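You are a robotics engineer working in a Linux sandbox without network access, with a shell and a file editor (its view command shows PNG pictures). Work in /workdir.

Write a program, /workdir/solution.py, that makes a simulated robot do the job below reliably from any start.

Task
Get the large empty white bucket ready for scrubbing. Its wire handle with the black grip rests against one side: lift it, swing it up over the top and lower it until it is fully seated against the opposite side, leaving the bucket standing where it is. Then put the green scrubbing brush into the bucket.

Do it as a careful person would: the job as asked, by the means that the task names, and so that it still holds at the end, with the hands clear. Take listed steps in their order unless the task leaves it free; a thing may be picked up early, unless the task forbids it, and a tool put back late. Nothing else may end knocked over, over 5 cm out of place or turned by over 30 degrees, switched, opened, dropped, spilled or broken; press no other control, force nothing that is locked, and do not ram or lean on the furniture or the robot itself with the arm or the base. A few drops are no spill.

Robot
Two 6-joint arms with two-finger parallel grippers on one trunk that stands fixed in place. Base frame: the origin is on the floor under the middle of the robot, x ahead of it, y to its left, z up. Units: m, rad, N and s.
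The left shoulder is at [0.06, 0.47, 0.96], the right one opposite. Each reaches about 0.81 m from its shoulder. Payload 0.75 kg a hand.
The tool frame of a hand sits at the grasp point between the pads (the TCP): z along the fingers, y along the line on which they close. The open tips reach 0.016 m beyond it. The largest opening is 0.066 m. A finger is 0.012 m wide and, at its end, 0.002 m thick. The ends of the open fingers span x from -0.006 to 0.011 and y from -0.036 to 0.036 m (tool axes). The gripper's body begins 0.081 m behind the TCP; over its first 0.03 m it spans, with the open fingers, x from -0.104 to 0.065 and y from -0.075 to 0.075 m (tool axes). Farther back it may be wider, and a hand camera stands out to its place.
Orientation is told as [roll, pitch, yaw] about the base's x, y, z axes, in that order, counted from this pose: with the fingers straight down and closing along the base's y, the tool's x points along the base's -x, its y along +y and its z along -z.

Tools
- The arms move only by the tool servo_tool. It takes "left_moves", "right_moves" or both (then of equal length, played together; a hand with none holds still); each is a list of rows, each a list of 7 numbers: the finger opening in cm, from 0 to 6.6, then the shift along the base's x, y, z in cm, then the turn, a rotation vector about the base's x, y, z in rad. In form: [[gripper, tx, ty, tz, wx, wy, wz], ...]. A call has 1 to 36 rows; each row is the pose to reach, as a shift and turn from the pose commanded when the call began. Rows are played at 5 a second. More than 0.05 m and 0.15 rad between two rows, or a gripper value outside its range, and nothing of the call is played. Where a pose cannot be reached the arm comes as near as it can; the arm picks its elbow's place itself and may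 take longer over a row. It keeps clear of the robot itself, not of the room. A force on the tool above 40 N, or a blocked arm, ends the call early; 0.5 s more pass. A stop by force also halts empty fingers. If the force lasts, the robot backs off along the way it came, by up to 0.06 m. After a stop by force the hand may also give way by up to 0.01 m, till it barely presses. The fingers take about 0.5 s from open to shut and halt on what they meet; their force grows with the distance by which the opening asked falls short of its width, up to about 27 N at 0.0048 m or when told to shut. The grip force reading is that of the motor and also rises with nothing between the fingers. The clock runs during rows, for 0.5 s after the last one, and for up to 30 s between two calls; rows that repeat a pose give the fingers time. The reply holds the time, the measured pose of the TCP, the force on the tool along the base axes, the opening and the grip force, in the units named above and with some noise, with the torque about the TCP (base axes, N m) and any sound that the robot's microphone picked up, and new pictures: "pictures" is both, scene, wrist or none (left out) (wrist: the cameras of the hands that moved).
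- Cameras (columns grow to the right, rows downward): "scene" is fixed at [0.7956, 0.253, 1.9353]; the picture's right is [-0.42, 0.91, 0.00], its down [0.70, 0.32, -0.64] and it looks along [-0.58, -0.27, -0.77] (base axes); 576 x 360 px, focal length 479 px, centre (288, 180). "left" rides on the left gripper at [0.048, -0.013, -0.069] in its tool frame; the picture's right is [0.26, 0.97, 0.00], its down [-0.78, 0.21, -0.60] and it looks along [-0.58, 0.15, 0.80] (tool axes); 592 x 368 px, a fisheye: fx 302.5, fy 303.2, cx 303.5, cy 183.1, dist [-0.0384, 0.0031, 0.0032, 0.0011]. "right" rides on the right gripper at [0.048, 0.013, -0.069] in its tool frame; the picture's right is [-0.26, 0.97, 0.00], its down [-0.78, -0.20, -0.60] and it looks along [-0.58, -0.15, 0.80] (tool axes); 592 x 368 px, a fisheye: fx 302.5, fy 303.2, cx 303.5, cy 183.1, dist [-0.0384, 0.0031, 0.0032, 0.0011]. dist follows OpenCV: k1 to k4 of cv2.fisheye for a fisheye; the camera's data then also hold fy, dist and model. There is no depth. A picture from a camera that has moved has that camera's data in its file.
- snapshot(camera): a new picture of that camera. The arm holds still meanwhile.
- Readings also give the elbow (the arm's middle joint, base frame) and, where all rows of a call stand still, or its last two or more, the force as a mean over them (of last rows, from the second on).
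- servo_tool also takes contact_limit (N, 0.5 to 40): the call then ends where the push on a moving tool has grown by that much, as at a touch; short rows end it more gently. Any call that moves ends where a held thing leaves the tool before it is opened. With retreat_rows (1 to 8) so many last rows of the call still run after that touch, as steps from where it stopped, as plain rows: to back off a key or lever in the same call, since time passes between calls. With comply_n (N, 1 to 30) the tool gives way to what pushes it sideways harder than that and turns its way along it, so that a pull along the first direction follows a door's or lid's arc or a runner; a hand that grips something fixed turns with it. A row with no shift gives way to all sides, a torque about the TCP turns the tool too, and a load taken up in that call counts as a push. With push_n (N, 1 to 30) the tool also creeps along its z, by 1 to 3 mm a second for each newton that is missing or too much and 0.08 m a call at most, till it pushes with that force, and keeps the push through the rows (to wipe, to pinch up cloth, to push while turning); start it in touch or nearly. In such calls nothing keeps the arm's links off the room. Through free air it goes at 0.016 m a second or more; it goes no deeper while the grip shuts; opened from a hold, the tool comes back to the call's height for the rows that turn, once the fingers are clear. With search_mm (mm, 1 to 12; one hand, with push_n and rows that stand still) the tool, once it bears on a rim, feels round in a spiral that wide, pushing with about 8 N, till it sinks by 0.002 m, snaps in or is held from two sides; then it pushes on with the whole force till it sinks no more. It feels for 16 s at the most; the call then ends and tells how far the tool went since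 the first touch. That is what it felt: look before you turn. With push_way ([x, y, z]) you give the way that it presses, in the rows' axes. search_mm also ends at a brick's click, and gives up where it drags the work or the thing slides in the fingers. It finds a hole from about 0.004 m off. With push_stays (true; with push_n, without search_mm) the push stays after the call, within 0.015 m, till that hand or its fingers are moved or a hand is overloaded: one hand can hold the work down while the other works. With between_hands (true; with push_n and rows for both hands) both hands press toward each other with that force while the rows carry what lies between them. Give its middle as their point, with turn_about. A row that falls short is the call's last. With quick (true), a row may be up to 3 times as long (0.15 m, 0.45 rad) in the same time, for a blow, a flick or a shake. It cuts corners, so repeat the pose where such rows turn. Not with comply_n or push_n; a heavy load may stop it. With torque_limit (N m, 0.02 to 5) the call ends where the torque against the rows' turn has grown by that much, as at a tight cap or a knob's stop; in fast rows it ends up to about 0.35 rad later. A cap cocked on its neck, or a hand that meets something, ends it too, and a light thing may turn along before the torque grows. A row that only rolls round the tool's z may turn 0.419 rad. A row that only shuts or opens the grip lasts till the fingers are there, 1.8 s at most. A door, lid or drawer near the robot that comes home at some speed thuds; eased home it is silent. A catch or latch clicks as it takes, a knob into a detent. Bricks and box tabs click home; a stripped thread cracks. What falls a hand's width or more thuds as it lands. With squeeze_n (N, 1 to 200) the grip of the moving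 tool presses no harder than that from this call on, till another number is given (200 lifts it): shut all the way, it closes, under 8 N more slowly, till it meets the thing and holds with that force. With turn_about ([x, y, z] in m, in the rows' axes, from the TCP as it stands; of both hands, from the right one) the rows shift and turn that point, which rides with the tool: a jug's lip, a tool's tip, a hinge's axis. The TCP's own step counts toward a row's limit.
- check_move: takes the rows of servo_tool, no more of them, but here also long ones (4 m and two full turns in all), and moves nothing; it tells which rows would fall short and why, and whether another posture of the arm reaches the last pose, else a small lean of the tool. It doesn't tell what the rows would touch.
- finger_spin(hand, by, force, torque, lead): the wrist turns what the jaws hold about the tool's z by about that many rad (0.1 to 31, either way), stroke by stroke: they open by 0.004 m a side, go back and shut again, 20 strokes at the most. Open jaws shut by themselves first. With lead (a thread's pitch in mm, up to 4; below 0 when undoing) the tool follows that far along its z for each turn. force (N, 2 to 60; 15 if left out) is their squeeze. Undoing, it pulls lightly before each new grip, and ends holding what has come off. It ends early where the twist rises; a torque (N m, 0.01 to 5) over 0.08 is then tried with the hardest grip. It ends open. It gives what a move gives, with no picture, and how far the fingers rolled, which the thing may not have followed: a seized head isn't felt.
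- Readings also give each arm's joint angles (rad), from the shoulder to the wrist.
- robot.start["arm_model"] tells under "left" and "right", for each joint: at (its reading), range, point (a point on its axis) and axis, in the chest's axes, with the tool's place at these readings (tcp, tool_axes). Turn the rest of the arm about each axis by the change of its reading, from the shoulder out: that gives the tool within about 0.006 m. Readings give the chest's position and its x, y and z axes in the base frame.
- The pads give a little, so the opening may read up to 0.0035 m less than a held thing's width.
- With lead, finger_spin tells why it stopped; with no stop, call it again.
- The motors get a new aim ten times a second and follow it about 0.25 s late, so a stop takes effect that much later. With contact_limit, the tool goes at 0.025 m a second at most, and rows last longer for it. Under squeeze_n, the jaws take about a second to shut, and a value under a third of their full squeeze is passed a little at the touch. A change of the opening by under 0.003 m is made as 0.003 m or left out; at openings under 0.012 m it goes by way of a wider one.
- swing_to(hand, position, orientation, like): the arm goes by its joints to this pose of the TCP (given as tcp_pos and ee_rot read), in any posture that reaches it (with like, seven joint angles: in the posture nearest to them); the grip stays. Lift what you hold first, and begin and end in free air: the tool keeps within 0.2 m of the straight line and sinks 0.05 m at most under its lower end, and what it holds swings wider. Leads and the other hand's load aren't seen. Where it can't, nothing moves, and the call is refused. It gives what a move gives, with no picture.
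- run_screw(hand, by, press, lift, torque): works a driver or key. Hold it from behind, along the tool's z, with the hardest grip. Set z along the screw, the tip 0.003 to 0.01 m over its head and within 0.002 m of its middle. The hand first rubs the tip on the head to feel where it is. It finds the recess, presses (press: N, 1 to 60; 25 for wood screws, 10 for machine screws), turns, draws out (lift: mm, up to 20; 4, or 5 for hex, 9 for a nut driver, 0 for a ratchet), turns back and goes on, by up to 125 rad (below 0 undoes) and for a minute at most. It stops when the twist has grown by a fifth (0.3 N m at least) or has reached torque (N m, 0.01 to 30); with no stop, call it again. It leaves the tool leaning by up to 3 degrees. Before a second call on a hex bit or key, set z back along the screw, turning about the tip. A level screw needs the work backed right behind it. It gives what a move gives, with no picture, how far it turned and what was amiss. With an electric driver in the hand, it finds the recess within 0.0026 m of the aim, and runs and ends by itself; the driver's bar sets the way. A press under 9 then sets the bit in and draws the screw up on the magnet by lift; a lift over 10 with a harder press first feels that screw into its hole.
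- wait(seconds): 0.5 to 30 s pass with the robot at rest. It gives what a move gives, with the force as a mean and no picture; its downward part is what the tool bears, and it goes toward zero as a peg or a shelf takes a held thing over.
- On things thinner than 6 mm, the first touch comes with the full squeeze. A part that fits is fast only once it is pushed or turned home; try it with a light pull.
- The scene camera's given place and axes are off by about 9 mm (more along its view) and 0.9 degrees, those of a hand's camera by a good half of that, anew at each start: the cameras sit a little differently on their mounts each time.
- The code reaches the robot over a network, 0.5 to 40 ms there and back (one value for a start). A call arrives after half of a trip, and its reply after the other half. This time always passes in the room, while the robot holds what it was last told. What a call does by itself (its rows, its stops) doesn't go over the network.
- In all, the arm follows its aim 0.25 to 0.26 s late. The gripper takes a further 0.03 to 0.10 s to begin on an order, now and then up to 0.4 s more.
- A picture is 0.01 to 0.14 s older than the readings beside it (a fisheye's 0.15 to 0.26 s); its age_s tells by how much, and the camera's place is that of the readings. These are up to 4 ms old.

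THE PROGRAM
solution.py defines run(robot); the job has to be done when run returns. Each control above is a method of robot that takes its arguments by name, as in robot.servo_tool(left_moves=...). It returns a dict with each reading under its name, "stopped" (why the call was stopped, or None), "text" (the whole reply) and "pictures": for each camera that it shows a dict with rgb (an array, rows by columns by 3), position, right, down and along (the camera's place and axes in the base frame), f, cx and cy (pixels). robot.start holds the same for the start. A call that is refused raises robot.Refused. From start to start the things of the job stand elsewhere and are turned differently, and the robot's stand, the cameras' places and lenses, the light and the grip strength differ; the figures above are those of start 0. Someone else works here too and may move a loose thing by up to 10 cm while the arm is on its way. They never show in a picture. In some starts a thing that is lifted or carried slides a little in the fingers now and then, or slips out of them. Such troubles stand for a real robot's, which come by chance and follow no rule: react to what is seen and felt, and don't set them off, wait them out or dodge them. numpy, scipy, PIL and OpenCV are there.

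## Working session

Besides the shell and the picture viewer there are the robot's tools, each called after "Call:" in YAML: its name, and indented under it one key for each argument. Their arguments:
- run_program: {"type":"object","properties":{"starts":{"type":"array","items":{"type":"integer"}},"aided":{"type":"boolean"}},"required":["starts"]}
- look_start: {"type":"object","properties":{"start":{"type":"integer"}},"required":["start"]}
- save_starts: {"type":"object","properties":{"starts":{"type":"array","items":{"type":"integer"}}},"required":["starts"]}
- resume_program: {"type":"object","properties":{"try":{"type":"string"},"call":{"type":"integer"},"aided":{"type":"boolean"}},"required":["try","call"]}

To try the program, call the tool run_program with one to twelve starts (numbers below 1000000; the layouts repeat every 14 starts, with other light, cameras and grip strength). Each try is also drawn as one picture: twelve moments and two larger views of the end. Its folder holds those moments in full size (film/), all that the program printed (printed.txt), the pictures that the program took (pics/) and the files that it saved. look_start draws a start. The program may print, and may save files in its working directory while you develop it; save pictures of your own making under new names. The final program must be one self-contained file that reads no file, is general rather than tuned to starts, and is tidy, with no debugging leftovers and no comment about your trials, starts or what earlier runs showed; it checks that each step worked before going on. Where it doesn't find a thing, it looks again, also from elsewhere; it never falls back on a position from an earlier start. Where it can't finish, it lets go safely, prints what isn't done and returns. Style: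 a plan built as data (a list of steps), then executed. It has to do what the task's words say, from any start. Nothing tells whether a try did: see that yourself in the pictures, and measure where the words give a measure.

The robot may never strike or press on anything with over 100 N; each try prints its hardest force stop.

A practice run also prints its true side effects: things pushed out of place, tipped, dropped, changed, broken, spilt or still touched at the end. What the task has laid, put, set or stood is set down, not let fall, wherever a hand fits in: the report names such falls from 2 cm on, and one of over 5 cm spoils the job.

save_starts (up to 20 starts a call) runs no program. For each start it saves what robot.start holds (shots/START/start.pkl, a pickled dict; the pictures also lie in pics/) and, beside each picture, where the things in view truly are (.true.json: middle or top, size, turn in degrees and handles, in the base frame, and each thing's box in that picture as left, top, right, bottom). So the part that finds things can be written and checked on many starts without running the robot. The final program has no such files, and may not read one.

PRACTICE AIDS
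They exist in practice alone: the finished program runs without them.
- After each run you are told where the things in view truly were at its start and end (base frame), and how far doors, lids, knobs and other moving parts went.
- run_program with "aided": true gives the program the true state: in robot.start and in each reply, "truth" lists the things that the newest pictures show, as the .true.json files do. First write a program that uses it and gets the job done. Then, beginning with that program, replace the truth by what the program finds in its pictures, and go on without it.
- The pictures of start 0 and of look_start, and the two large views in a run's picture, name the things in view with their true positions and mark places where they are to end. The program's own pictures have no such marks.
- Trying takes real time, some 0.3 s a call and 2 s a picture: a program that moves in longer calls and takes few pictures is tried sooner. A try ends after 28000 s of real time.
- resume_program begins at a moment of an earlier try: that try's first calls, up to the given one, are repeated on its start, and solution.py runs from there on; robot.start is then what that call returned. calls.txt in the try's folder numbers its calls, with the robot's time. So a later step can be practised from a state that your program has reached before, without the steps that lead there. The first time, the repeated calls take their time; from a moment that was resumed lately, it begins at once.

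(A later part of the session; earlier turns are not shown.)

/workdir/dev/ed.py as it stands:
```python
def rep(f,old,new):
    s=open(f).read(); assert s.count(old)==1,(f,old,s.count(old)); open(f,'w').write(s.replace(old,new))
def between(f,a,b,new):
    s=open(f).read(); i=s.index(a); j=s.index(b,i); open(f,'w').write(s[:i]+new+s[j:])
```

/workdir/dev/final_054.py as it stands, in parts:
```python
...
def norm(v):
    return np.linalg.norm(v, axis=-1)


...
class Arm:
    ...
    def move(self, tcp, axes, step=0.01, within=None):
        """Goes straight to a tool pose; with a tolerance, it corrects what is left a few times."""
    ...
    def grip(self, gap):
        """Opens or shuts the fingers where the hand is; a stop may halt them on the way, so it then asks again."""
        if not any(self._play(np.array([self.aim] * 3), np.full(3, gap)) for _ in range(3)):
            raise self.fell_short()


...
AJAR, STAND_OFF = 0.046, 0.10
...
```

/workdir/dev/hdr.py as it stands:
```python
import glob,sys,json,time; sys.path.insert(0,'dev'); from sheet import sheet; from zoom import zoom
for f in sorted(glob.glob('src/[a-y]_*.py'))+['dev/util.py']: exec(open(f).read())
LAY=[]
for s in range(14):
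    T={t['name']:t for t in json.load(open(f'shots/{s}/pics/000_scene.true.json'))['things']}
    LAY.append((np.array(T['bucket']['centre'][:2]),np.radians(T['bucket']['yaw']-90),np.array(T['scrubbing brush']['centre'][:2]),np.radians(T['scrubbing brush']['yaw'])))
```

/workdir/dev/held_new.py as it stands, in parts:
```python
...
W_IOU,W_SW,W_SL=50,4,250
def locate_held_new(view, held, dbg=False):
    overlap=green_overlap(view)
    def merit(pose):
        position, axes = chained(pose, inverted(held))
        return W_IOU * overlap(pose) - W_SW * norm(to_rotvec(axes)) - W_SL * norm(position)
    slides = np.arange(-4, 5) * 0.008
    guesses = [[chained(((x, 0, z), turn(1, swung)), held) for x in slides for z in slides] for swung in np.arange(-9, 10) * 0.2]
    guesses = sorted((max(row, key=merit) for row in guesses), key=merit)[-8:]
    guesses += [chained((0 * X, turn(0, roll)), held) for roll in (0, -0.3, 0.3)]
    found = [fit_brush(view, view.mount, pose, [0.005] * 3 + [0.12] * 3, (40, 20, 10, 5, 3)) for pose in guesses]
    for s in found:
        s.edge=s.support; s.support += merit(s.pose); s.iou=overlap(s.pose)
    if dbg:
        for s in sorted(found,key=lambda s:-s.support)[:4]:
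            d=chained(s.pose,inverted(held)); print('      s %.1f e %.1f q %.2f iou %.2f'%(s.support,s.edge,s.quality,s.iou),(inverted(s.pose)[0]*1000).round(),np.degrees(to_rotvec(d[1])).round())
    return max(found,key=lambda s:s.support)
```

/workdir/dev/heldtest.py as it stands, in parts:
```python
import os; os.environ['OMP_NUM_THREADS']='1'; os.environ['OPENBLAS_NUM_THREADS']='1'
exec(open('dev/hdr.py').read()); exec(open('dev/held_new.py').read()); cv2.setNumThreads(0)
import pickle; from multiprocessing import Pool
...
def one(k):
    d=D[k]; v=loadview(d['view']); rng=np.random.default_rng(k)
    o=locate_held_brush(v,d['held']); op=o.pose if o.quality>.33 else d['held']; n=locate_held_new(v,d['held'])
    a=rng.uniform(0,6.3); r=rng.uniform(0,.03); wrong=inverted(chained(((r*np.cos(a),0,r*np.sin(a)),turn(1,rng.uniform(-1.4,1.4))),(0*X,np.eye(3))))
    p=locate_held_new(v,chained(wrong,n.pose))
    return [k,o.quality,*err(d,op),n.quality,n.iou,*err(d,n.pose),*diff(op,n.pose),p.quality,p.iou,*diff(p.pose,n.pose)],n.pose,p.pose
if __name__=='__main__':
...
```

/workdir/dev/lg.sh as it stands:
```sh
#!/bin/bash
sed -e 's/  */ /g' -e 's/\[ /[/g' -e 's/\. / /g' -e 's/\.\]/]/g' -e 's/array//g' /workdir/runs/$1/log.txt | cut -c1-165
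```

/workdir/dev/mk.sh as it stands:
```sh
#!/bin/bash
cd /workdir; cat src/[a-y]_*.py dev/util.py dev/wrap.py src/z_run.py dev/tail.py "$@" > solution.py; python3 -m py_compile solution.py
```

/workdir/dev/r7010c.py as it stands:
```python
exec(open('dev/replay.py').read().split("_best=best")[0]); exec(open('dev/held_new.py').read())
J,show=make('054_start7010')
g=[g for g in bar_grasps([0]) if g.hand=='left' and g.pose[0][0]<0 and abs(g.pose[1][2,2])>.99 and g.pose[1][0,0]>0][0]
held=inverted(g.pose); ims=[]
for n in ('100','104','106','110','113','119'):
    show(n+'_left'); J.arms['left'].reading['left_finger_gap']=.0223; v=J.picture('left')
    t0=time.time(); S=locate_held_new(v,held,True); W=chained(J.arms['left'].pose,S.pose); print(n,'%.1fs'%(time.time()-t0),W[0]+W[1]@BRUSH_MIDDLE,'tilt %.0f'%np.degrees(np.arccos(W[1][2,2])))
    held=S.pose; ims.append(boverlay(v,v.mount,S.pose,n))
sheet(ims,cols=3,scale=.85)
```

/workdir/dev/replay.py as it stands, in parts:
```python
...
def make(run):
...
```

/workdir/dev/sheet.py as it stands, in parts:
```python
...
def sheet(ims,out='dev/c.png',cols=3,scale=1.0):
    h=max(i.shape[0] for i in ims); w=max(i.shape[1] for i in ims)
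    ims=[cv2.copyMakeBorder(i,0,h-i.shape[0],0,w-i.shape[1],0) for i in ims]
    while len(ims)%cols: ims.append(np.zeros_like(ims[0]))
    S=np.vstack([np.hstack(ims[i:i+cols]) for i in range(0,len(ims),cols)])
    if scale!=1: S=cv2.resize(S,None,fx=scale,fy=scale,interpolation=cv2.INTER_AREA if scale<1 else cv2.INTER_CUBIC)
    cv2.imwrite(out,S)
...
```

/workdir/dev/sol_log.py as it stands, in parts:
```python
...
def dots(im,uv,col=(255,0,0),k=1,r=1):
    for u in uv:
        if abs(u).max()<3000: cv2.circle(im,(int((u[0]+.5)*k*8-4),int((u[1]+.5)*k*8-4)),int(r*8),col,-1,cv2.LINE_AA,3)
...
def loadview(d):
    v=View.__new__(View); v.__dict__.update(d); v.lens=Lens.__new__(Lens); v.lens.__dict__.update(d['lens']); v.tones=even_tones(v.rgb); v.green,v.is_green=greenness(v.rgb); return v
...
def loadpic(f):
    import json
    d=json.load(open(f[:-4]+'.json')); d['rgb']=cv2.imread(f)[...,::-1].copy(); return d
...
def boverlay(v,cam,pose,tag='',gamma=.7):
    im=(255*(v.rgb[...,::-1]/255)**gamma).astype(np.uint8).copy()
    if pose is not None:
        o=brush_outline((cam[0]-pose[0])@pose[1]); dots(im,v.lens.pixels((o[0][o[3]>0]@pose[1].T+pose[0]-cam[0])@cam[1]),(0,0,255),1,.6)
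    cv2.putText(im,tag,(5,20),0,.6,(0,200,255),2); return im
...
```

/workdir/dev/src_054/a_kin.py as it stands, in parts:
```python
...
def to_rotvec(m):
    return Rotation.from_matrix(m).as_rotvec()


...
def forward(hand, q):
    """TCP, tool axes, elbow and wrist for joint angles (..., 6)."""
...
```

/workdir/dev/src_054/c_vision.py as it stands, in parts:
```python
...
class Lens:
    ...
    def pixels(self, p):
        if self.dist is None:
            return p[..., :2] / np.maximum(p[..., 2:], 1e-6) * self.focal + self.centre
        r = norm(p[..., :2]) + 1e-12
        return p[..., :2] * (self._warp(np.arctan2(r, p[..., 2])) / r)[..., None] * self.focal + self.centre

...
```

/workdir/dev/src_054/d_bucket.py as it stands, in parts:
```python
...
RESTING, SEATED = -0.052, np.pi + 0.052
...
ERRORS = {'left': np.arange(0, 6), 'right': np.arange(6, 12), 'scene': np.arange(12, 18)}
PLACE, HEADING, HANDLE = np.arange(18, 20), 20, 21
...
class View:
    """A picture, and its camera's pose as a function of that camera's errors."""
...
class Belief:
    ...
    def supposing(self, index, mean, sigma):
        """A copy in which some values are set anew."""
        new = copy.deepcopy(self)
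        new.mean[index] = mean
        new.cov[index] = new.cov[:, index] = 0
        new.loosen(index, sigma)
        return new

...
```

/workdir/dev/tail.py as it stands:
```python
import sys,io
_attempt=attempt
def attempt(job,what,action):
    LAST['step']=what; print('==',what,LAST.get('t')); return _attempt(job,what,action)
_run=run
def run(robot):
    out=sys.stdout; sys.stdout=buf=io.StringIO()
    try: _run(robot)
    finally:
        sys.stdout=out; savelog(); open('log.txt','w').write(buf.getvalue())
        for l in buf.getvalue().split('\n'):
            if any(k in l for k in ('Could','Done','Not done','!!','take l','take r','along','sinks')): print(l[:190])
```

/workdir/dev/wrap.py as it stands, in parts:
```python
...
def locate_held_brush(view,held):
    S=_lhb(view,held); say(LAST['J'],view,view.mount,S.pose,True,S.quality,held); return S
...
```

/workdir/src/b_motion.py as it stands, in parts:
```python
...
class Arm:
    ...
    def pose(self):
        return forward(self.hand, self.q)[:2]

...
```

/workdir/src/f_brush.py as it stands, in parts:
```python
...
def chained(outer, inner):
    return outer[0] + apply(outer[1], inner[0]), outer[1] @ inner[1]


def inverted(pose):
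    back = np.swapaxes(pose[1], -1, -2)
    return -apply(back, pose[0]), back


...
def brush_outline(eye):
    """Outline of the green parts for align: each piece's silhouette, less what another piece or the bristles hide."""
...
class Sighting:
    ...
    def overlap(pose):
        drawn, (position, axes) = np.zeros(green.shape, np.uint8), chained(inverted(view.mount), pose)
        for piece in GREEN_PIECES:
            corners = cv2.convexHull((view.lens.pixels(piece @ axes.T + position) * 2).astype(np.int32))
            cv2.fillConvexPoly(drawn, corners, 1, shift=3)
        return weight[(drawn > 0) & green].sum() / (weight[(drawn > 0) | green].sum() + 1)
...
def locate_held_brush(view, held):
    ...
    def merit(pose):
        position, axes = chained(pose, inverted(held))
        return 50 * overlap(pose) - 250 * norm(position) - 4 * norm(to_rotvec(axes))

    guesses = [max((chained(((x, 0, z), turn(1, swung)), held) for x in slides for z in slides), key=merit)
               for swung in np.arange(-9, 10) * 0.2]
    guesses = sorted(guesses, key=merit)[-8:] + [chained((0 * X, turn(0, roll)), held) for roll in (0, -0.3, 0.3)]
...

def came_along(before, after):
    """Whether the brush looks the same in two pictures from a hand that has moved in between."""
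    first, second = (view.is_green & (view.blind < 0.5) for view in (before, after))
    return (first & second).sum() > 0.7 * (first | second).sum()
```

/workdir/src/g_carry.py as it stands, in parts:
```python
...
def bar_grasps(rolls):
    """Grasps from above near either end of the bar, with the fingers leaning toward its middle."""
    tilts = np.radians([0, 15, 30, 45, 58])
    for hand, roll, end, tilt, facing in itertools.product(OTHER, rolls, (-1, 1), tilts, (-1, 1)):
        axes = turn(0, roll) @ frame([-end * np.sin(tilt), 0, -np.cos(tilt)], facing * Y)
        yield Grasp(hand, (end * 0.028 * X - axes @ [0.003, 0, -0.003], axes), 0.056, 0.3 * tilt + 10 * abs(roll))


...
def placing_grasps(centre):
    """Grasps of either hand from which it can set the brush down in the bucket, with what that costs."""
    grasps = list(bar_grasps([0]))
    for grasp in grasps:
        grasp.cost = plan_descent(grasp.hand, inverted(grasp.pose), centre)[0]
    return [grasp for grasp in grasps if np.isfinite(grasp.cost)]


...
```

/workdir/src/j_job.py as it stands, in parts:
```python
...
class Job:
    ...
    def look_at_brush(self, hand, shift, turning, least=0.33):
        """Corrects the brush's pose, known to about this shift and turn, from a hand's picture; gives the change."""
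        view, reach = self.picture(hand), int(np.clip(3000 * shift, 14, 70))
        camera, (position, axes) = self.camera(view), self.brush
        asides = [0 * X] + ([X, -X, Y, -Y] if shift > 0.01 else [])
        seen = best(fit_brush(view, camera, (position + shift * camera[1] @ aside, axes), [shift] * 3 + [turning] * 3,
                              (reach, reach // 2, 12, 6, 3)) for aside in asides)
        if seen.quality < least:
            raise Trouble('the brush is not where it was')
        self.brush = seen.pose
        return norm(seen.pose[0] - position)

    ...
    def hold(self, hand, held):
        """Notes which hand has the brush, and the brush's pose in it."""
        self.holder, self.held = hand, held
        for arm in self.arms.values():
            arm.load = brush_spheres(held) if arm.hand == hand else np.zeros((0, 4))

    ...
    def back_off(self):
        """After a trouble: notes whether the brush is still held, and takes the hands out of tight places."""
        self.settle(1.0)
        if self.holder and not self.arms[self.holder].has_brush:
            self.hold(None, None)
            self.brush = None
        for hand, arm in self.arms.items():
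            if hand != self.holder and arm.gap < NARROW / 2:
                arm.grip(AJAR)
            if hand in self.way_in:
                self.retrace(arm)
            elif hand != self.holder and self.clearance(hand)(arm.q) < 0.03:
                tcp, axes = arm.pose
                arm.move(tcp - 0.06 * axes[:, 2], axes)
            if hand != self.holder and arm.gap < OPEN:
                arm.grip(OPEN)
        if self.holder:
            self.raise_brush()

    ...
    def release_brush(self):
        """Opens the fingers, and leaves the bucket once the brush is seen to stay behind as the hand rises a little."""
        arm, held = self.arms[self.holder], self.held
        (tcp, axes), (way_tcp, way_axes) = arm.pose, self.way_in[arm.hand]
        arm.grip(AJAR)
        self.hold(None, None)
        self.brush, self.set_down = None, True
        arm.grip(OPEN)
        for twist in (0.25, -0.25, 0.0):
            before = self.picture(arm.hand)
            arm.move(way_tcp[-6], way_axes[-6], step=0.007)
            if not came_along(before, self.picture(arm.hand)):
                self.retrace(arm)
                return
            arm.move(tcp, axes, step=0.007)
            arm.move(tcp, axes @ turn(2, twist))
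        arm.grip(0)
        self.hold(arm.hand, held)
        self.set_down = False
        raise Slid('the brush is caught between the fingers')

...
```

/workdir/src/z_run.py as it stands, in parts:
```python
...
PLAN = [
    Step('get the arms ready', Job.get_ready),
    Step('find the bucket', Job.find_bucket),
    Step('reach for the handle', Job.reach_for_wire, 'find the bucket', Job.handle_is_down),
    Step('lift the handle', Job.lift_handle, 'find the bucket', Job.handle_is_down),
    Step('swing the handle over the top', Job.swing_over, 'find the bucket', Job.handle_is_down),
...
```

```bash
cd /workdir && dev/lg.sh 058_start5014 | sed -n '/== pick up/,$p'; echo; dev/lg.sh 058_start5007 | sed -n '/== find the brush/,$p' | cut -c1-150
```

```text
== pick up the brush 106.1
 take l end+1 t15 cam-out roll 0
18 brush q 0.67 l d [-7 0 3] [0 0 0] at [0.339 0.316 0.913] [-1 -0 153] gap 0.0660 | brush [0.336, 0.31, 0.902] yaw 152 tilt 0 low 0.860
19 brush q 0.62 l d [-1 2 0] [1 0 -0] at [0.339 0.312 0.913] [-0 -0 153] gap 0.0660 | brush [0.336, 0.31, 0.902] yaw 152 tilt 0 low 0.860
20 brush q 0.64 l d [-2 2 0] [0 0 -0] at [0.34 0.31 0.913] [-0 0 153] gap 0.0561 | brush [0.336, 0.31, 0.902] yaw 152 tilt 0 low 0.860
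21 held q 0.91 l d [3 -1 -13] [-2 -35 2] at [0.323 0.318 0.962] [-1 -34 156] gap 0.0241 | brush [0.322, 0.317, 0.947] yaw 152 tilt 37 low 0.865
Could not pick up the brush: the brush slid in the fingers.
== back off 137.6
== get the brush into the better hand 139.9
== bring the brush over the bucket 139.9
22 held q 0.93 l d [1 1 0] [-1 1 0] at [0.31 0.111 1.229] [-2 -23 127] gap 0.0241 | brush [0.316, 0.099, 1.215] yaw 123 tilt 26 low 1.142
23 look q 0.86 l [-13 3 -31 31 54 -85] r 163.4 z 383.7 > r 159.2 z 377.3 psi 3.20 [0.365 0.04 ] 165 | psi 3.19 [0.372, 0.032] 164 t0
== lower the brush to the bucket's floor 150.2
24 look q 0.84 l [-6 20 -34 30 29 -81] r 61.8 z 291.2 > r 59.5 z 285.9 psi 3.20 [0.374 0.033] 164 | psi 3.19 [0.372, 0.032] 164 t0
25 held q 0.94 l d [-1 -1 0] [1 -0 -0] at [0.347 0.069 1.13 ] [-2 -33 128] gap 0.0241 | brush [0.345, 0.066, 1.127] yaw 124 tilt 36 low 1.045
26 held q 0.94 l d [-1 -1 0] [1 0 0] at [0.371 0.036 0.941] [-1 -29 128] gap 0.0241 | brush [0.368, 0.036, 0.938] yaw 125 tilt 31 low 0.860
 sinks 0.043
== let go of the brush 170.4
 !! servo_tool None ["left hand out of reach, approached as far as the arm can: row 1 (row 1: the arm can't take that pose from this posture; short by 0.0 m and 0.05
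 along iou 0.69 area 17762 12234 | brush [0.365, 0.041, 0.906] yaw 124 tilt 0 low 0.864
== see the brush in the bucket 185.4
== take the hands clear 191.5
Done: the handle is seated on the other side and the brush is in the bucket.

== find the brush 92.9
16 locate ('q 0.76', ([0.495, 0.247, 0.902]), ([-0., -0., -67])) | brush [0.494, 0.234, 0.902] yaw -69 tilt 0 low 0.860
== pick up the brush 101.7
 take l end+1 t0 cam-in roll 0
17 brush q 0.74 l d [5 -0 6] [2 -0 0] at [0.497 0.242 0.908] [1 -0 -67] gap 0.0661 | brush [0.494, 0.234, 0.902] yaw -69 tilt 0 low 0.860
18 brush q 0.72 l d [-1 -1 1] [1 -0 -0] at [0.497 0.243 0.909] [2 -1 -67] gap 0.0661 | brush [0.494, 0.234, 0.902] yaw -69 tilt 0 low 0.860
19 brush q 0.72 l d [3 -2 -0] [-0 1 -0] at [0.496 0.24 0.909] [2 1 -68] gap 0.0560 | brush [0.494, 0.234, 0.902] yaw -69 tilt 0 low 0.860
20 held q 0.93 l d [2 1 3] [0 8 -1] at [0.494 0.243 0.96 ] [2 9 -68] gap 0.0220 | brush [0.495, 0.233, 0.951] yaw -69 tilt 1 low 0.908
== get the brush into the better hand 126.7
Could not get the brush into the better hand: the brush has to be taken in another way.
== back off 140.1
== find the brush 141.6
22 locate ('q 0.76', ([0.444, 0.26 , 0.904]), ([-0., -1., 2])) | brush [0.442, 0.247, 0.902] yaw 0 tilt 0 low 0.860
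== pick up the brush 149.0
 take l end+1 t0 cam-in roll 0
23 brush q 0.75 l d [-0 -5 1] [2 -1 -0] at [0.445 0.256 0.905] [2 -2 2] gap 0.0661 | brush [0.442, 0.247, 0.902] yaw 0 tilt 0 low 0.860
24 brush q 0.03 l d [-3 -7 0] [-1 1 1] at [0.442 0.248 0.905] [1 -1 2] gap 0.0661 | brush [0.419, 0.19, 0.902] yaw 1 tilt 0 low 0.860
Could not pick up the brush: the brush is not where it was.
== back off 161.6
== find the brush 165.0
26 locate ('q 0.75', ([0.423, 0.202, 0.903]), ([1., -1., 3])) | brush [0.419, 0.19, 0.902] yaw 1 tilt 0 low 0.860
== pick up the brush 172.8
 take l end+1 t0 cam-in roll 0
27 brush q 0.74 l d [-2 -3 2] [0 -1 -0] at [0.421 0.198 0.905] [1 -2 2] gap 0.0661 | brush [0.419, 0.19, 0.902] yaw 1 tilt 0 low 0.860
28 brush q 0.70 l d [-1 -2 2] [-1 -1 -0] at [0.421 0.195 0.907] [0 -3 2] gap 0.0661 | brush [0.419, 0.19, 0.902] yaw 1 tilt 0 low 0.860
29 brush q 0.71 l d [-1 -2 1] [-0 1 -0] at [0.42 0.193 0.908] [0 -2 2] gap 0.0560 | brush [0.419, 0.19, 0.902] yaw 1 tilt 0 low 0.860
30 held q 0.95 l d [1 -2 3] [4 8 -1] at [0.418 0.192 0.96 ] [4 6 1] gap 0.0220 | brush [0.421, 0.188, 0.953] yaw 0 tilt 0 low 0.911
== get the brush into the better hand 195.0
Could not get the brush into the better hand: the brush has to be taken in another way.
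== back off 207.4
== find the brush 208.9
32 locate ('q 0.73', ([0.439, 0.227, 0.902]), ([1., -2., 47])) | brush [0.437, 0.215, 0.902] yaw 45 tilt 0 low 0.860
== pick up the brush 216.6
 take l end+1 t45 cam-out roll 0
33 brush q 0.76 l d [-6 -3 -0] [0 -1 -1] at [0.438 0.221 0.901] [1 -3 47] gap 0.0661 | brush [0.437, 0.215, 0.902] yaw 45 tilt 0 low 0.860
34 brush q 0.76 l d [-1 2 1] [-0 0 -0] at [0.437 0.221 0.902] [1 -2 46] gap 0.0661 | brush [0.437, 0.215, 0.902] yaw 45 tilt 0 low 0.860
35 brush q 0.70 l d [-2 1 1] [-0 -0 -1] at [0.435 0.22 0.903] [1 -2 46] gap 0.0560 | brush [0.437, 0.215, 0.902] yaw 45 tilt 0 low 0.860
36 held q 0.94 l d [2 -1 -8] [-1 -30 1] at [0.445 0.233 0.954] [1 -33 45] gap 0.0245 | brush [0.446, 0.228, 0.952] yaw 45 tilt 31 low 0.874
Could not pick up the brush: the brush slid in the fingers.
== back off 243.8
== get the brush into the better hand 246.3
37 held q 0.94 l d [-0 0 0] [-0 0 -0] at [0.369 0.181 0.973] [-23 -23 45] gap 0.0245 | brush [0.371, 0.176, 0.974] yaw 45 tilt 31 low 0.897
38 brush q 0.65 r d [8 -2 -3] [-2 1 1] at [0.376 0.183 0.976] [-25 -22 45] gap 0.0658 | brush [0.369, 0.176, 0.975] yaw 45 tilt 32 low 0.898
 take r end-1 t45 cam-out roll 0
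39 brush q 0.64 r d [-2 -1 1] [1 -0 0] at [0.367 0.178 0.975] [-24 -22 45] gap 0.0658 | brush [0.361, 0.172, 0.974] yaw 45 tilt 32 low 0.897
40 brush q 0.62 r d [-2 1 3] [-0 -0 -0] at [0.365 0.178 0.976] [-25 -23 45] gap 0.0658 | brush [0.36, 0.171, 0.975] yaw 45 tilt 32 low 0.897
41 brush q 0.53 r d [-0 -0 1] [-0 0 0] at [0.364 0.177 0.977] [-25 -22 45] gap 0.0556 | brush [0.36, 0.171, 0.975] yaw 45 tilt 32 low 0.898
42 held q 0.84 r d [1 1 -5] [-1 4 0] at [0.365 0.178 0.98 ] [-25 -19 44] gap 0.0248 | brush [0.359, 0.172, 0.982] yaw 45 tilt 32 low 0.904
== bring the brush over the bucket 285.8
43 held q 0.93 r d [1 -3 -5] [4 10 -0] at [0.446 -0.085 1.203] [3 18 46] gap 0.0252 | brush [0.441, -0.093, 1.203] yaw 45 tilt 17 low 1.138
44 look q 0.66 r [-7 7 -21 54 -20 -38] r 152.1 z 370.9 > r 152.2 z 371.2 psi 3.17 [0.493 -0.039] 112 | psi 3.19 [0.489, -0.047] 111 t0
== lower the brush to the bucket's floor 298.1
45 look q 0.68 r [-16 9 -26 69 -7 -36] r 70.5 z 300.1 > r 70.8 z 300.6 psi 3.17 [0.491 -0.04 ] 112 [0.489, -0.047] 111 t0
46 held q 0.94 r d [-1 0 0] [-1 -0 -0] at [0.469 -0.058 1.131] [4 23 45] gap 0.0252 | brush [0.466, -0.064, 1.132] yaw 43 tilt 22 low 1.061
47 held q 0.95 r d [1 1 -1] [-2 -15 0] at [0.498 -0.034 0.928] [1 20 45] gap 0.0252 | brush [0.495, -0.039, 0.928] yaw 43 tilt 19 low 0.862
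 sinks 0.030
== let go of the brush 317.8
 along iou 0.42 area 21199 8881 | brush [0.497, -0.037, 0.906] yaw 43 tilt 0 low 0.864
== see the brush in the bucket 330.7
== take the hands clear 336.4
Done: the handle is seated on the other side and the brush is in the bucket.
```

```bash
cd /workdir && cat > dev/t2.py <<'EOF'
exec(open('dev/hdr.py').read())
import pickle
ims=[]
for r in ('5014','7010','7004'):
    L=pickle.load(open(f'runs/058_start{r}/log.pkl','rb')); V=[(loadview(l[0]),l[1]) for l in L if l[3]=='let go of the brush']
    for v,B in V:
        print(r,forward(v.name,v.q+B['mean'][ERRORS[v.name]])[0]); im=v.rgb[...,::-1].copy()
        cs,_=cv2.findContours((v.is_green&(v.blind<.5)).astype(np.uint8),cv2.RETR_LIST,cv2.CHAIN_APPROX_NONE); cv2.drawContours(im,cs,-1,(0,255,255),1); ims.append(im)
a,b=[View(loadpic(f)) for f in ('runs/056_start7010/pics/125_left.png','runs/057_start7010/pics/127_left.png')]; print(a.is_green.sum(),b.is_green.sum())
L=pickle.load(open(f'runs/058_start5007/log.pkl','rb'))
g=[g for g in bar_grasps([0]) if g.hand=='left' and g.pose[0][0]>0 and abs(g.pose[1][2,2])>.99 and g.pose[1][0,0]<0][0]; held=inverted(g.pose)
_b=best
def best(x):
    x=list(x)
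    for s in sorted(x,key=lambda s:-s.support)[:7]:
        d=chained(s.pose,inverted(held)); print('   s %.1f o %.2f'%(s.support,s.quality),(d[0]*1000).round(),np.degrees(to_rotvec(d[1])).round())
    return _b(x)
for i in (20,30):
    v=loadview(L[i][0]); S=locate_held_brush(v,held); print(); im=boverlay(v,v.mount,S.pose,str(i)); o=held
    ol=brush_outline((v.mount[0]-o[0])@o[1]); dots(im,v.lens.pixels((ol[0][ol[3]>0]@o[1].T+o[0]-v.mount[0])@v.mount[1]),(255,120,0),1,.8); ims.append(im)
sheet(ims,cols=4,scale=.65)
EOF
python3 dev/t2.py
```

```text
5014 [0.372 0.032 0.973]
5014 [0.37  0.035 1.002]
7010 [ 0.4   -0.022  0.972]
7010 [ 0.399 -0.02   1.016]
7004 [ 0.472 -0.104  0.951]
7004 [ 0.476 -0.098  1.001]
32413 33294
   s 64.1 o 0.93 [-1.  0.  1.] [-0.  8.  1.]
   s 61.9 o 0.97 [1. 1. 1.] [1. 0. 0.]
   s 61.9 o 0.97 [1. 1. 1.] [1. 0. 0.]
   s 60.8 o 0.96 [-3. -3.  2.] [-4.  8.  1.]
   s 60.2 o 0.93 [ 1. -5.  3.] [-8.  8.  2.]
   s 59.1 o 0.97 [-3.  2.  3.] [ 2.  0. -0.]
   s 55.3 o 0.93 [6. 2. 3.] [1. 0. 0.]

   s 64.0 o 0.95 [-0. -2.  2.] [-4.  8.  1.]
   s 61.7 o 0.97 [ 0.  1. -0.] [-0.  0.  0.]
   s 61.7 o 0.97 [ 0.  1. -0.] [-0.  0.  0.]
   s 61.6 o 0.96 [-3. -2.  2.] [-4.  8.  2.]
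   s 59.8 o 0.93 [ 1. -6.  2.] [-10.   8.   2.]
   s 58.0 o 0.95 [-4.  1. -0.] [ 0. -0.  0.]
   s 53.1 o 0.92 [9. 2. 2.] [0. 0. 0.]
```

View /workdir/dev/c.png

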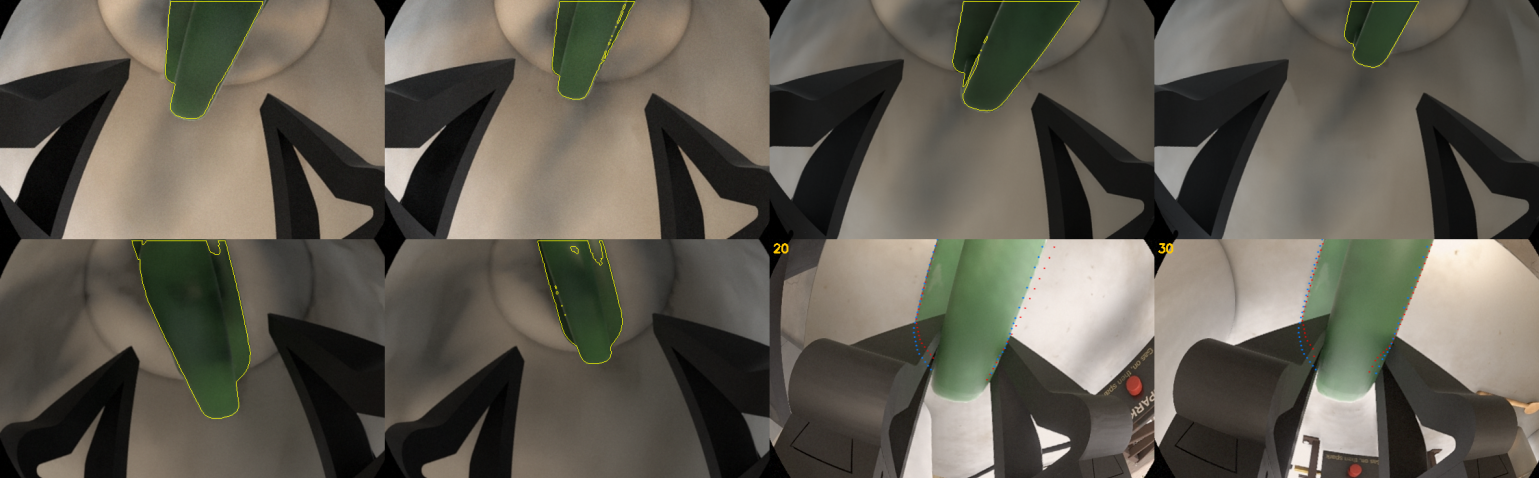

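```bash
cd /workdir && cat > dev/t.py <<'EOF'
from ed import *
rep('src/f_brush.py','''        position, axes = chained(pose, inverted(held))
        return 50 * overlap(pose) - 250 * norm(position) - 4 * norm(to_rotvec(axes))
''','''        position, axes = chained(pose, inverted(held))
        slid, swung = norm(position), norm(to_rotvec(axes))
        unmoved = np.exp(-(slid / 0.006) ** 2 - (swung / 0.08) ** 2)
        return 60 * overlap(pose) + 4 * unmoved - 200 * slid - 3 * swung
''')
between('src/f_brush.py','def came_along(','    return (first & second)','''def came_along(before, after):
    """Whether the brush looks about as large as before from a hand that has risen in between."""
    first, second = ((view.is_green & (view.blind < 0.5)).sum() for view in (before, after))
''')
rep('src/f_brush.py','    return (first & second).sum() > 0.7 * (first | second).sum()','    return second > 0.8 * first + 2000')
rep('src/j_job.py','''        arm.grip(AJAR)
        self.hold(None, None)
''','''        above = abs(way_tcp[:, 2] - tcp[2] - 0.045).argmin()
        arm.grip(AJAR)
        self.hold(None, None)
''')
rep('src/j_job.py','arm.move(way_tcp[-6], way_axes[-6], step=0.007)','arm.move(way_tcp[above], way_axes[above], step=0.007)')
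rep('src/f_brush.py','    return second > 0.8 * first + 2000','    return second > max(0.8 * first, 0.04 * after.is_green.size)')
s=open('dev/heldtest.py').read()
s=s.replace("exec(open('dev/held_new.py').read());","""src=open('dev/final_054.py').read(); i=src.index('def locate_held_brush'); exec(src[i:src.index('\\n\\n\\n',i)].replace('locate_held_brush','locate_old'));""")
s=s.replace('o=locate_held_brush(','o=locate_old(').replace('locate_held_new','locate_held_brush').replace('n.iou','n.quality').replace('p.iou','p.quality')
open('dev/heldtest.py','w').write(s)
EOF
python3 -c "import sys; sys.path.insert(0,'dev'); exec(open('dev/t.py').read())"; tail -8 src/f_brush.py; sed -i "s/; exec(open('dev\/held_new.py').read())//; s/locate_held_new(v,held,True)/locate_held_brush(v,held)/" dev/r7010c.py; python3 dev/r7010c.py; time python3 dev/heldtest.py | head -38
```

```text
    found = [fit_brush(view, view.mount, pose, [0.005] * 3 + [0.12] * 3, (40, 20, 10, 5, 3)) for pose in guesses]
    return best(Sighting(seen.pose, overlap(seen.pose), seen.support + merit(seen.pose)) for seen in found)


def came_along(before, after):
    """Whether the brush looks about as large as before from a hand that has risen in between."""
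    first, second = ((view.is_green & (view.blind < 0.5)).sum() for view in (before, after))
    return second > max(0.8 * first, 0.04 * after.is_green.size)
100 0.7s [0.344 0.272 0.953] tilt 0
104 0.7s [0.388 0.008 1.237] tilt 119
106 0.7s [0.388 0.008 1.237] tilt 120
110 0.8s [ 0.409 -0.016  1.128] tilt 107
113 0.8s [ 0.409 -0.016  1.128] tilt 107
119 0.7s [ 0.434 -0.049  0.933] tilt 123
k [  0.    7.2  36.  180.  324.  352.8 360. ]
oq [0.16 0.35 0.51 0.61 0.69 0.72 0.77]
oe [ 1.41  2.29  4.18  8.41 16.67 28.51 34.43]
ot [ 0.    0.07  0.18  0.73  1.94  5.95 91.25]
nq [0.54 0.82 0.87 0.94 0.98 0.99 0.99]
niou [0.54 0.82 0.87 0.94 0.98 0.99 0.99]
ne [ 1.41  2.22  3.61  8.56 16.69 30.29 49.94]
nt [ 0.    0.05  0.18  0.71  1.97  5.77 30.85]
dp [ 0.    0.01  0.02  0.07  1.03 13.64 33.93]
da [ 0.01  0.01  0.02  0.08  1.07 46.54 80.43]
pq [0.62 0.83 0.88 0.94 0.98 0.99 0.99]
piou [0.62 0.83 0.88 0.94 0.98 0.99 0.99]
pp [ 0.01  0.01  0.03  0.17  6.45 18.53 30.84]
pa [ 0.01  0.02  0.03  0.19  3.07 11.19 53.87]
differs from old
030_start111 29 [19.    0.56   nan   nan  0.94  0.94   nan   nan  8.72  8.37]
043_start202 31 [131.     0.33    nan    nan   0.92   0.92    nan    nan  16.72  64.02]
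043_start205 31 [141.     0.33    nan    nan   0.89   0.89    nan    nan   8.08   9.8 ]
043_start205 37 [143.     0.64    nan    nan   0.95   0.95    nan    nan   1.66  10.69]
043_start207 33 [151.     0.23    nan    nan   0.97   0.97    nan    nan  12.36  68.59]
043_start207 42 [154.     0.42    nan    nan   0.96   0.96    nan    nan  29.29  39.48]
043_start207 43 [155.     0.46    nan    nan   0.95   0.95    nan    nan  13.96  10.88]
043_start207 46 [156.     0.35    nan    nan   0.95   0.95    nan    nan  22.51  35.27]
043_start207 49 [157.     0.37    nan    nan   0.96   0.96    nan    nan  24.42  48.31]
043_start207 50 [158.     0.31    nan    nan   0.97   0.97    nan    nan  30.44  52.45]
043_start210 31 [161.     0.16    nan    nan   0.99   0.99    nan    nan  12.16  71.15]
043_start211 33 [171.     0.27    nan    nan   0.93   0.93    nan    nan  11.1   70.84]
048_start201 27 [203.     0.28  34.43  91.25   0.54   0.54  37.3   30.85  28.04  80.43]
048_start201 28 [204.     0.35  29.23  19.8    0.65   0.65  49.94  28.47  33.93  52.45]
048_start5014 25 [248.     0.48   4.26   0.17   0.96   0.96   2.06  12.55   2.92  13.31]
053_start5011 27 [356.     0.54  22.87   4.87   0.87   0.87  17.59   4.03   8.98  12.02]
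perturbed wrong 19 361
030_start104 [ 8.    0.92  0.92  0.93  0.93 20.19  2.64]
030_start118 [41.    0.94  0.94  0.89  0.89 18.11  1.45]
033_start135 [109.     0.82   0.82   0.8    0.8   13.2   12.08]
043_start202 [131.     0.92   0.92   0.96   0.96  17.97  10.08]
043_start205 [141.     0.89   0.89   0.94   0.94  21.26  53.87]
043_start205 [143.     0.95   0.95   0.93   0.93  15.91  18.67]
real	5m37.046s
user	10m54.381s
sys	0m1.671s
```

```bash
cd /workdir && cat > dev/t2.py <<'EOF'
exec(open('dev/replay.py').read().split("_best=best")[0])
J,show=make('054_start7010')
M={h:((m[0][0].tolist(),m[0][1].tolist()),float(m[1])) for h,m in J.mounts.items()}
open('dev/x5.py','w').write('''
_init2=Job.__init__
def init2(s,robot):
    global find_mount
    M=%r
    _fm=find_mount; find_mount=lambda h,p,g:((np.array(M[h][0][0]),np.array(M[h][0][1])),max(M[h][1],.9))
    robot.start.setdefault('pictures',{}); robot.start['pictures']={'left':0,'right':0}
    _init2(s,robot); find_mount=_fm
    for a in s.arms.values(): a.home=np.array([0,-0.337,1.584,0.002,1.901,0])
    s.arms['left'].gap=0
    s.belief=s.belief.supposing(np.r_[PLACE,HEADING,HANDLE],[.405,-.015,np.radians(-63-90),SEATED],[.004,.004,.02,.005]); s.oriented=True
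    g=[g for g in bar_grasps([0]) if g.hand=='left' and g.pose[0][0]<0 and abs(g.pose[1][2,2])>.99 and g.pose[1][0,0]>0][0]
    s.hold('left',inverted(g.pose)); s.takers=placing_grasps(s.belief.centre)
Job.__init__=init2
def skip_first(what):
    st=[st for st in PLAN if st.what==what][0]; act=st.action; n=[0]
    def f(s):
        n[0]+=1
        if n[0]>1: act(s)
    st.action=f
skip_first('find the bucket'); skip_first('get the brush into the better hand')
'''%M)
EOF
python3 dev/t2.py; dev/mk.sh dev/x5.py; echo ok
```

```text
ok
```

Call:
resume_program:
  try: "054_start7010"
  call: 85
  aided: true

```text
start 7010: the program ran to its end; ended at 246 s after 63 calls; force stops 0; side effects: none; picture: runs/059_start7010/film.png
truly, at the start (base frame, m): bucket handle middle [0.287, -0.076, 1.098], turned to 93.0 degrees (shut 93.0, open -93.0); scrubbing brush middle [0.343, 0.272, 0.902], turned 152.0 degrees; bucket middle [0.405, -0.015, 0.992], turned -63.0 degrees; wooden spoon middle [0.452, 0.63, 0.868], turned 88.0 degrees; bench burner knob middle [0.632, 0.428, 0.923], turned to 0.0 degrees (shut 0.0, open 160.0); bench burner spark button middle [0.634, 0.32, 0.923], slid to -0.0 (shut 0.0, open 0.006)
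truly, at the end (base frame, m): bucket handle middle [0.523, 0.047, 1.098], turned to -93.0 degrees (shut 93.0, open -93.0); scrubbing brush middle [0.405, -0.019, 0.906], turned -125.0 degrees; bucket middle [0.405, -0.014, 0.992], turned -62.0 degrees; wooden spoon middle [0.452, 0.63, 0.868], turned 88.0 degrees; bench burner knob middle [0.632, 0.428, 0.923], turned to 0.0 degrees (shut 0.0, open 160.0); bench burner spark button middle [0.634, 0.32, 0.923], slid to -0.0 (shut 0.0, open 0.006)
truly, parts that move: bucket handle turns from 93 (shut) to -93 (open) degrees: 93 at the start, -93 to 93 on the way, -93 at the end; bench burner knob turns from 0 (shut) to 160 (open) degrees: 0 at the start, 0 to 0 on the way, 0 at the end; bench burner spark button slides from 0 (shut) to 6 (open) mm: -0 at the start, -0 to -0 on the way, -0 at the end
Could not bring the brush over the bucket: the brush slid in the fingers.
   take r end+1 t30 cam-out roll 0
   sinks 0.028
   along iou 0.49 area 30209 14995  | brush [0.405, -0.019, 0.906] yaw -125 tilt 0 low 0.864
Done: the handle is seated on the other side and the brush is in the bucket.
```

```bash
cd /workdir && ls src dev runs 2>/dev/null | tail -100 && cat src/*.py > solution.py && python3 -m py_compile solution.py && wc solution.py && awk 'length>120' solution.py | wc -l && cat dev/x5.py
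```

```text
041_start201
041_start205
042_start3012
042_start3013
042_start3014
042_start3015
042_start3016
042_start3017
042_start3018
042_start3019
042_start3020
042_start3021
042_start3022
042_start3023
043_start202
043_start205
043_start207
043_start210
043_start211
043_start3014
044_start5006
044_start5007
044_start5008
044_start5009
044_start5010
044_start5011
044_start5012
044_start5013
044_start5014
044_start5015
044_start5016
044_start5017
045_start5007
045_start5009
045_start5015
046_start5007
047_start5007
048_start201
048_start202
048_start205
048_start3014
048_start3017
048_start3021
048_start5007
048_start5009
048_start5014
048_start5015
049_start3017
050_start202
050_start205
050_start3014
050_start5009
051_start202
051_start205
051_start3014
051_start3017
052_start3012
052_start3016
052_start3019
053_start201
053_start205
053_start3014
053_start3017
053_start3021
053_start5007
053_start5009
053_start5011
054_start7000
054_start7001
054_start7002
054_start7003
054_start7004
054_start7005
054_start7006
054_start7007
054_start7008
054_start7009
054_start7010
054_start7011
055_start7010
056_start7010
057_start7010
058_start5007
058_start5009
058_start5011
058_start5014
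058_start7004
058_start7010
059_start7010

src:
a_kin.py
b_motion.py
c_vision.py
d_bucket.py
e_swing.py
f_brush.py
g_carry.py
j_job.py
z_run.py
 1823 10911 91461 solution.py
0

_init2=Job.__init__
def init2(s,robot):
    global find_mount
    M={'left': (([0.042670931988915, -0.012677299592292883, -0.0653800794124924], [[0.2536434719240634, -0.776172858000246, -0.5772527034600252], [0.9672961072084895, 0.20241780602898307, 0.15285703378596371], [-0.0017972550204141502, -0.5971454816911391, 0.802130939166573]]), 0.9053108859053339), 'right': (([0.04436381263129169, 0.011003067271597163, -0.06775289171647228], [[-0.25883066224438034, -0.7739697369072271, -0.5779078945920004], [0.9659188435097725, -0.2090873063409847, -0.15258861712443628], [-0.0027342331425935507, -0.5977067380219403, 0.8017101591537261]]), 0.7788410211515167)}
    _fm=find_mount; find_mount=lambda h,p,g:((np.array(M[h][0][0]),np.array(M[h][0][1])),max(M[h][1],.9))
    robot.start.setdefault('pictures',{}); robot.start['pictures']={'left':0,'right':0}
    _init2(s,robot); find_mount=_fm
    for a in s.arms.values(): a.home=np.array([0,-0.337,1.584,0.002,1.901,0])
    s.arms['left'].gap=0
    s.belief=s.belief.supposing(np.r_[PLACE,HEADING,HANDLE],[.405,-.015,np.radians(-63-90),SEATED],[.004,.004,.02,.005]); s.oriented=True
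    g=[g for g in bar_grasps([0]) if g.hand=='left' and g.pose[0][0]<0 and abs(g.pose[1][2,2])>.99 and g.pose[1][0,0]>0][0]
    s.hold('left',inverted(g.pose)); s.takers=placing_grasps(s.belief.centre)
Job.__init__=init2
def skip_first(what):
    st=[st for st in PLAN if st.what==what][0]; act=st.action; n=[0]
    def f(s):
        n[0]+=1
        if n[0]>1: act(s)
    st.action=f
skip_first('find the bucket'); skip_first('get the brush into the better hand')
```

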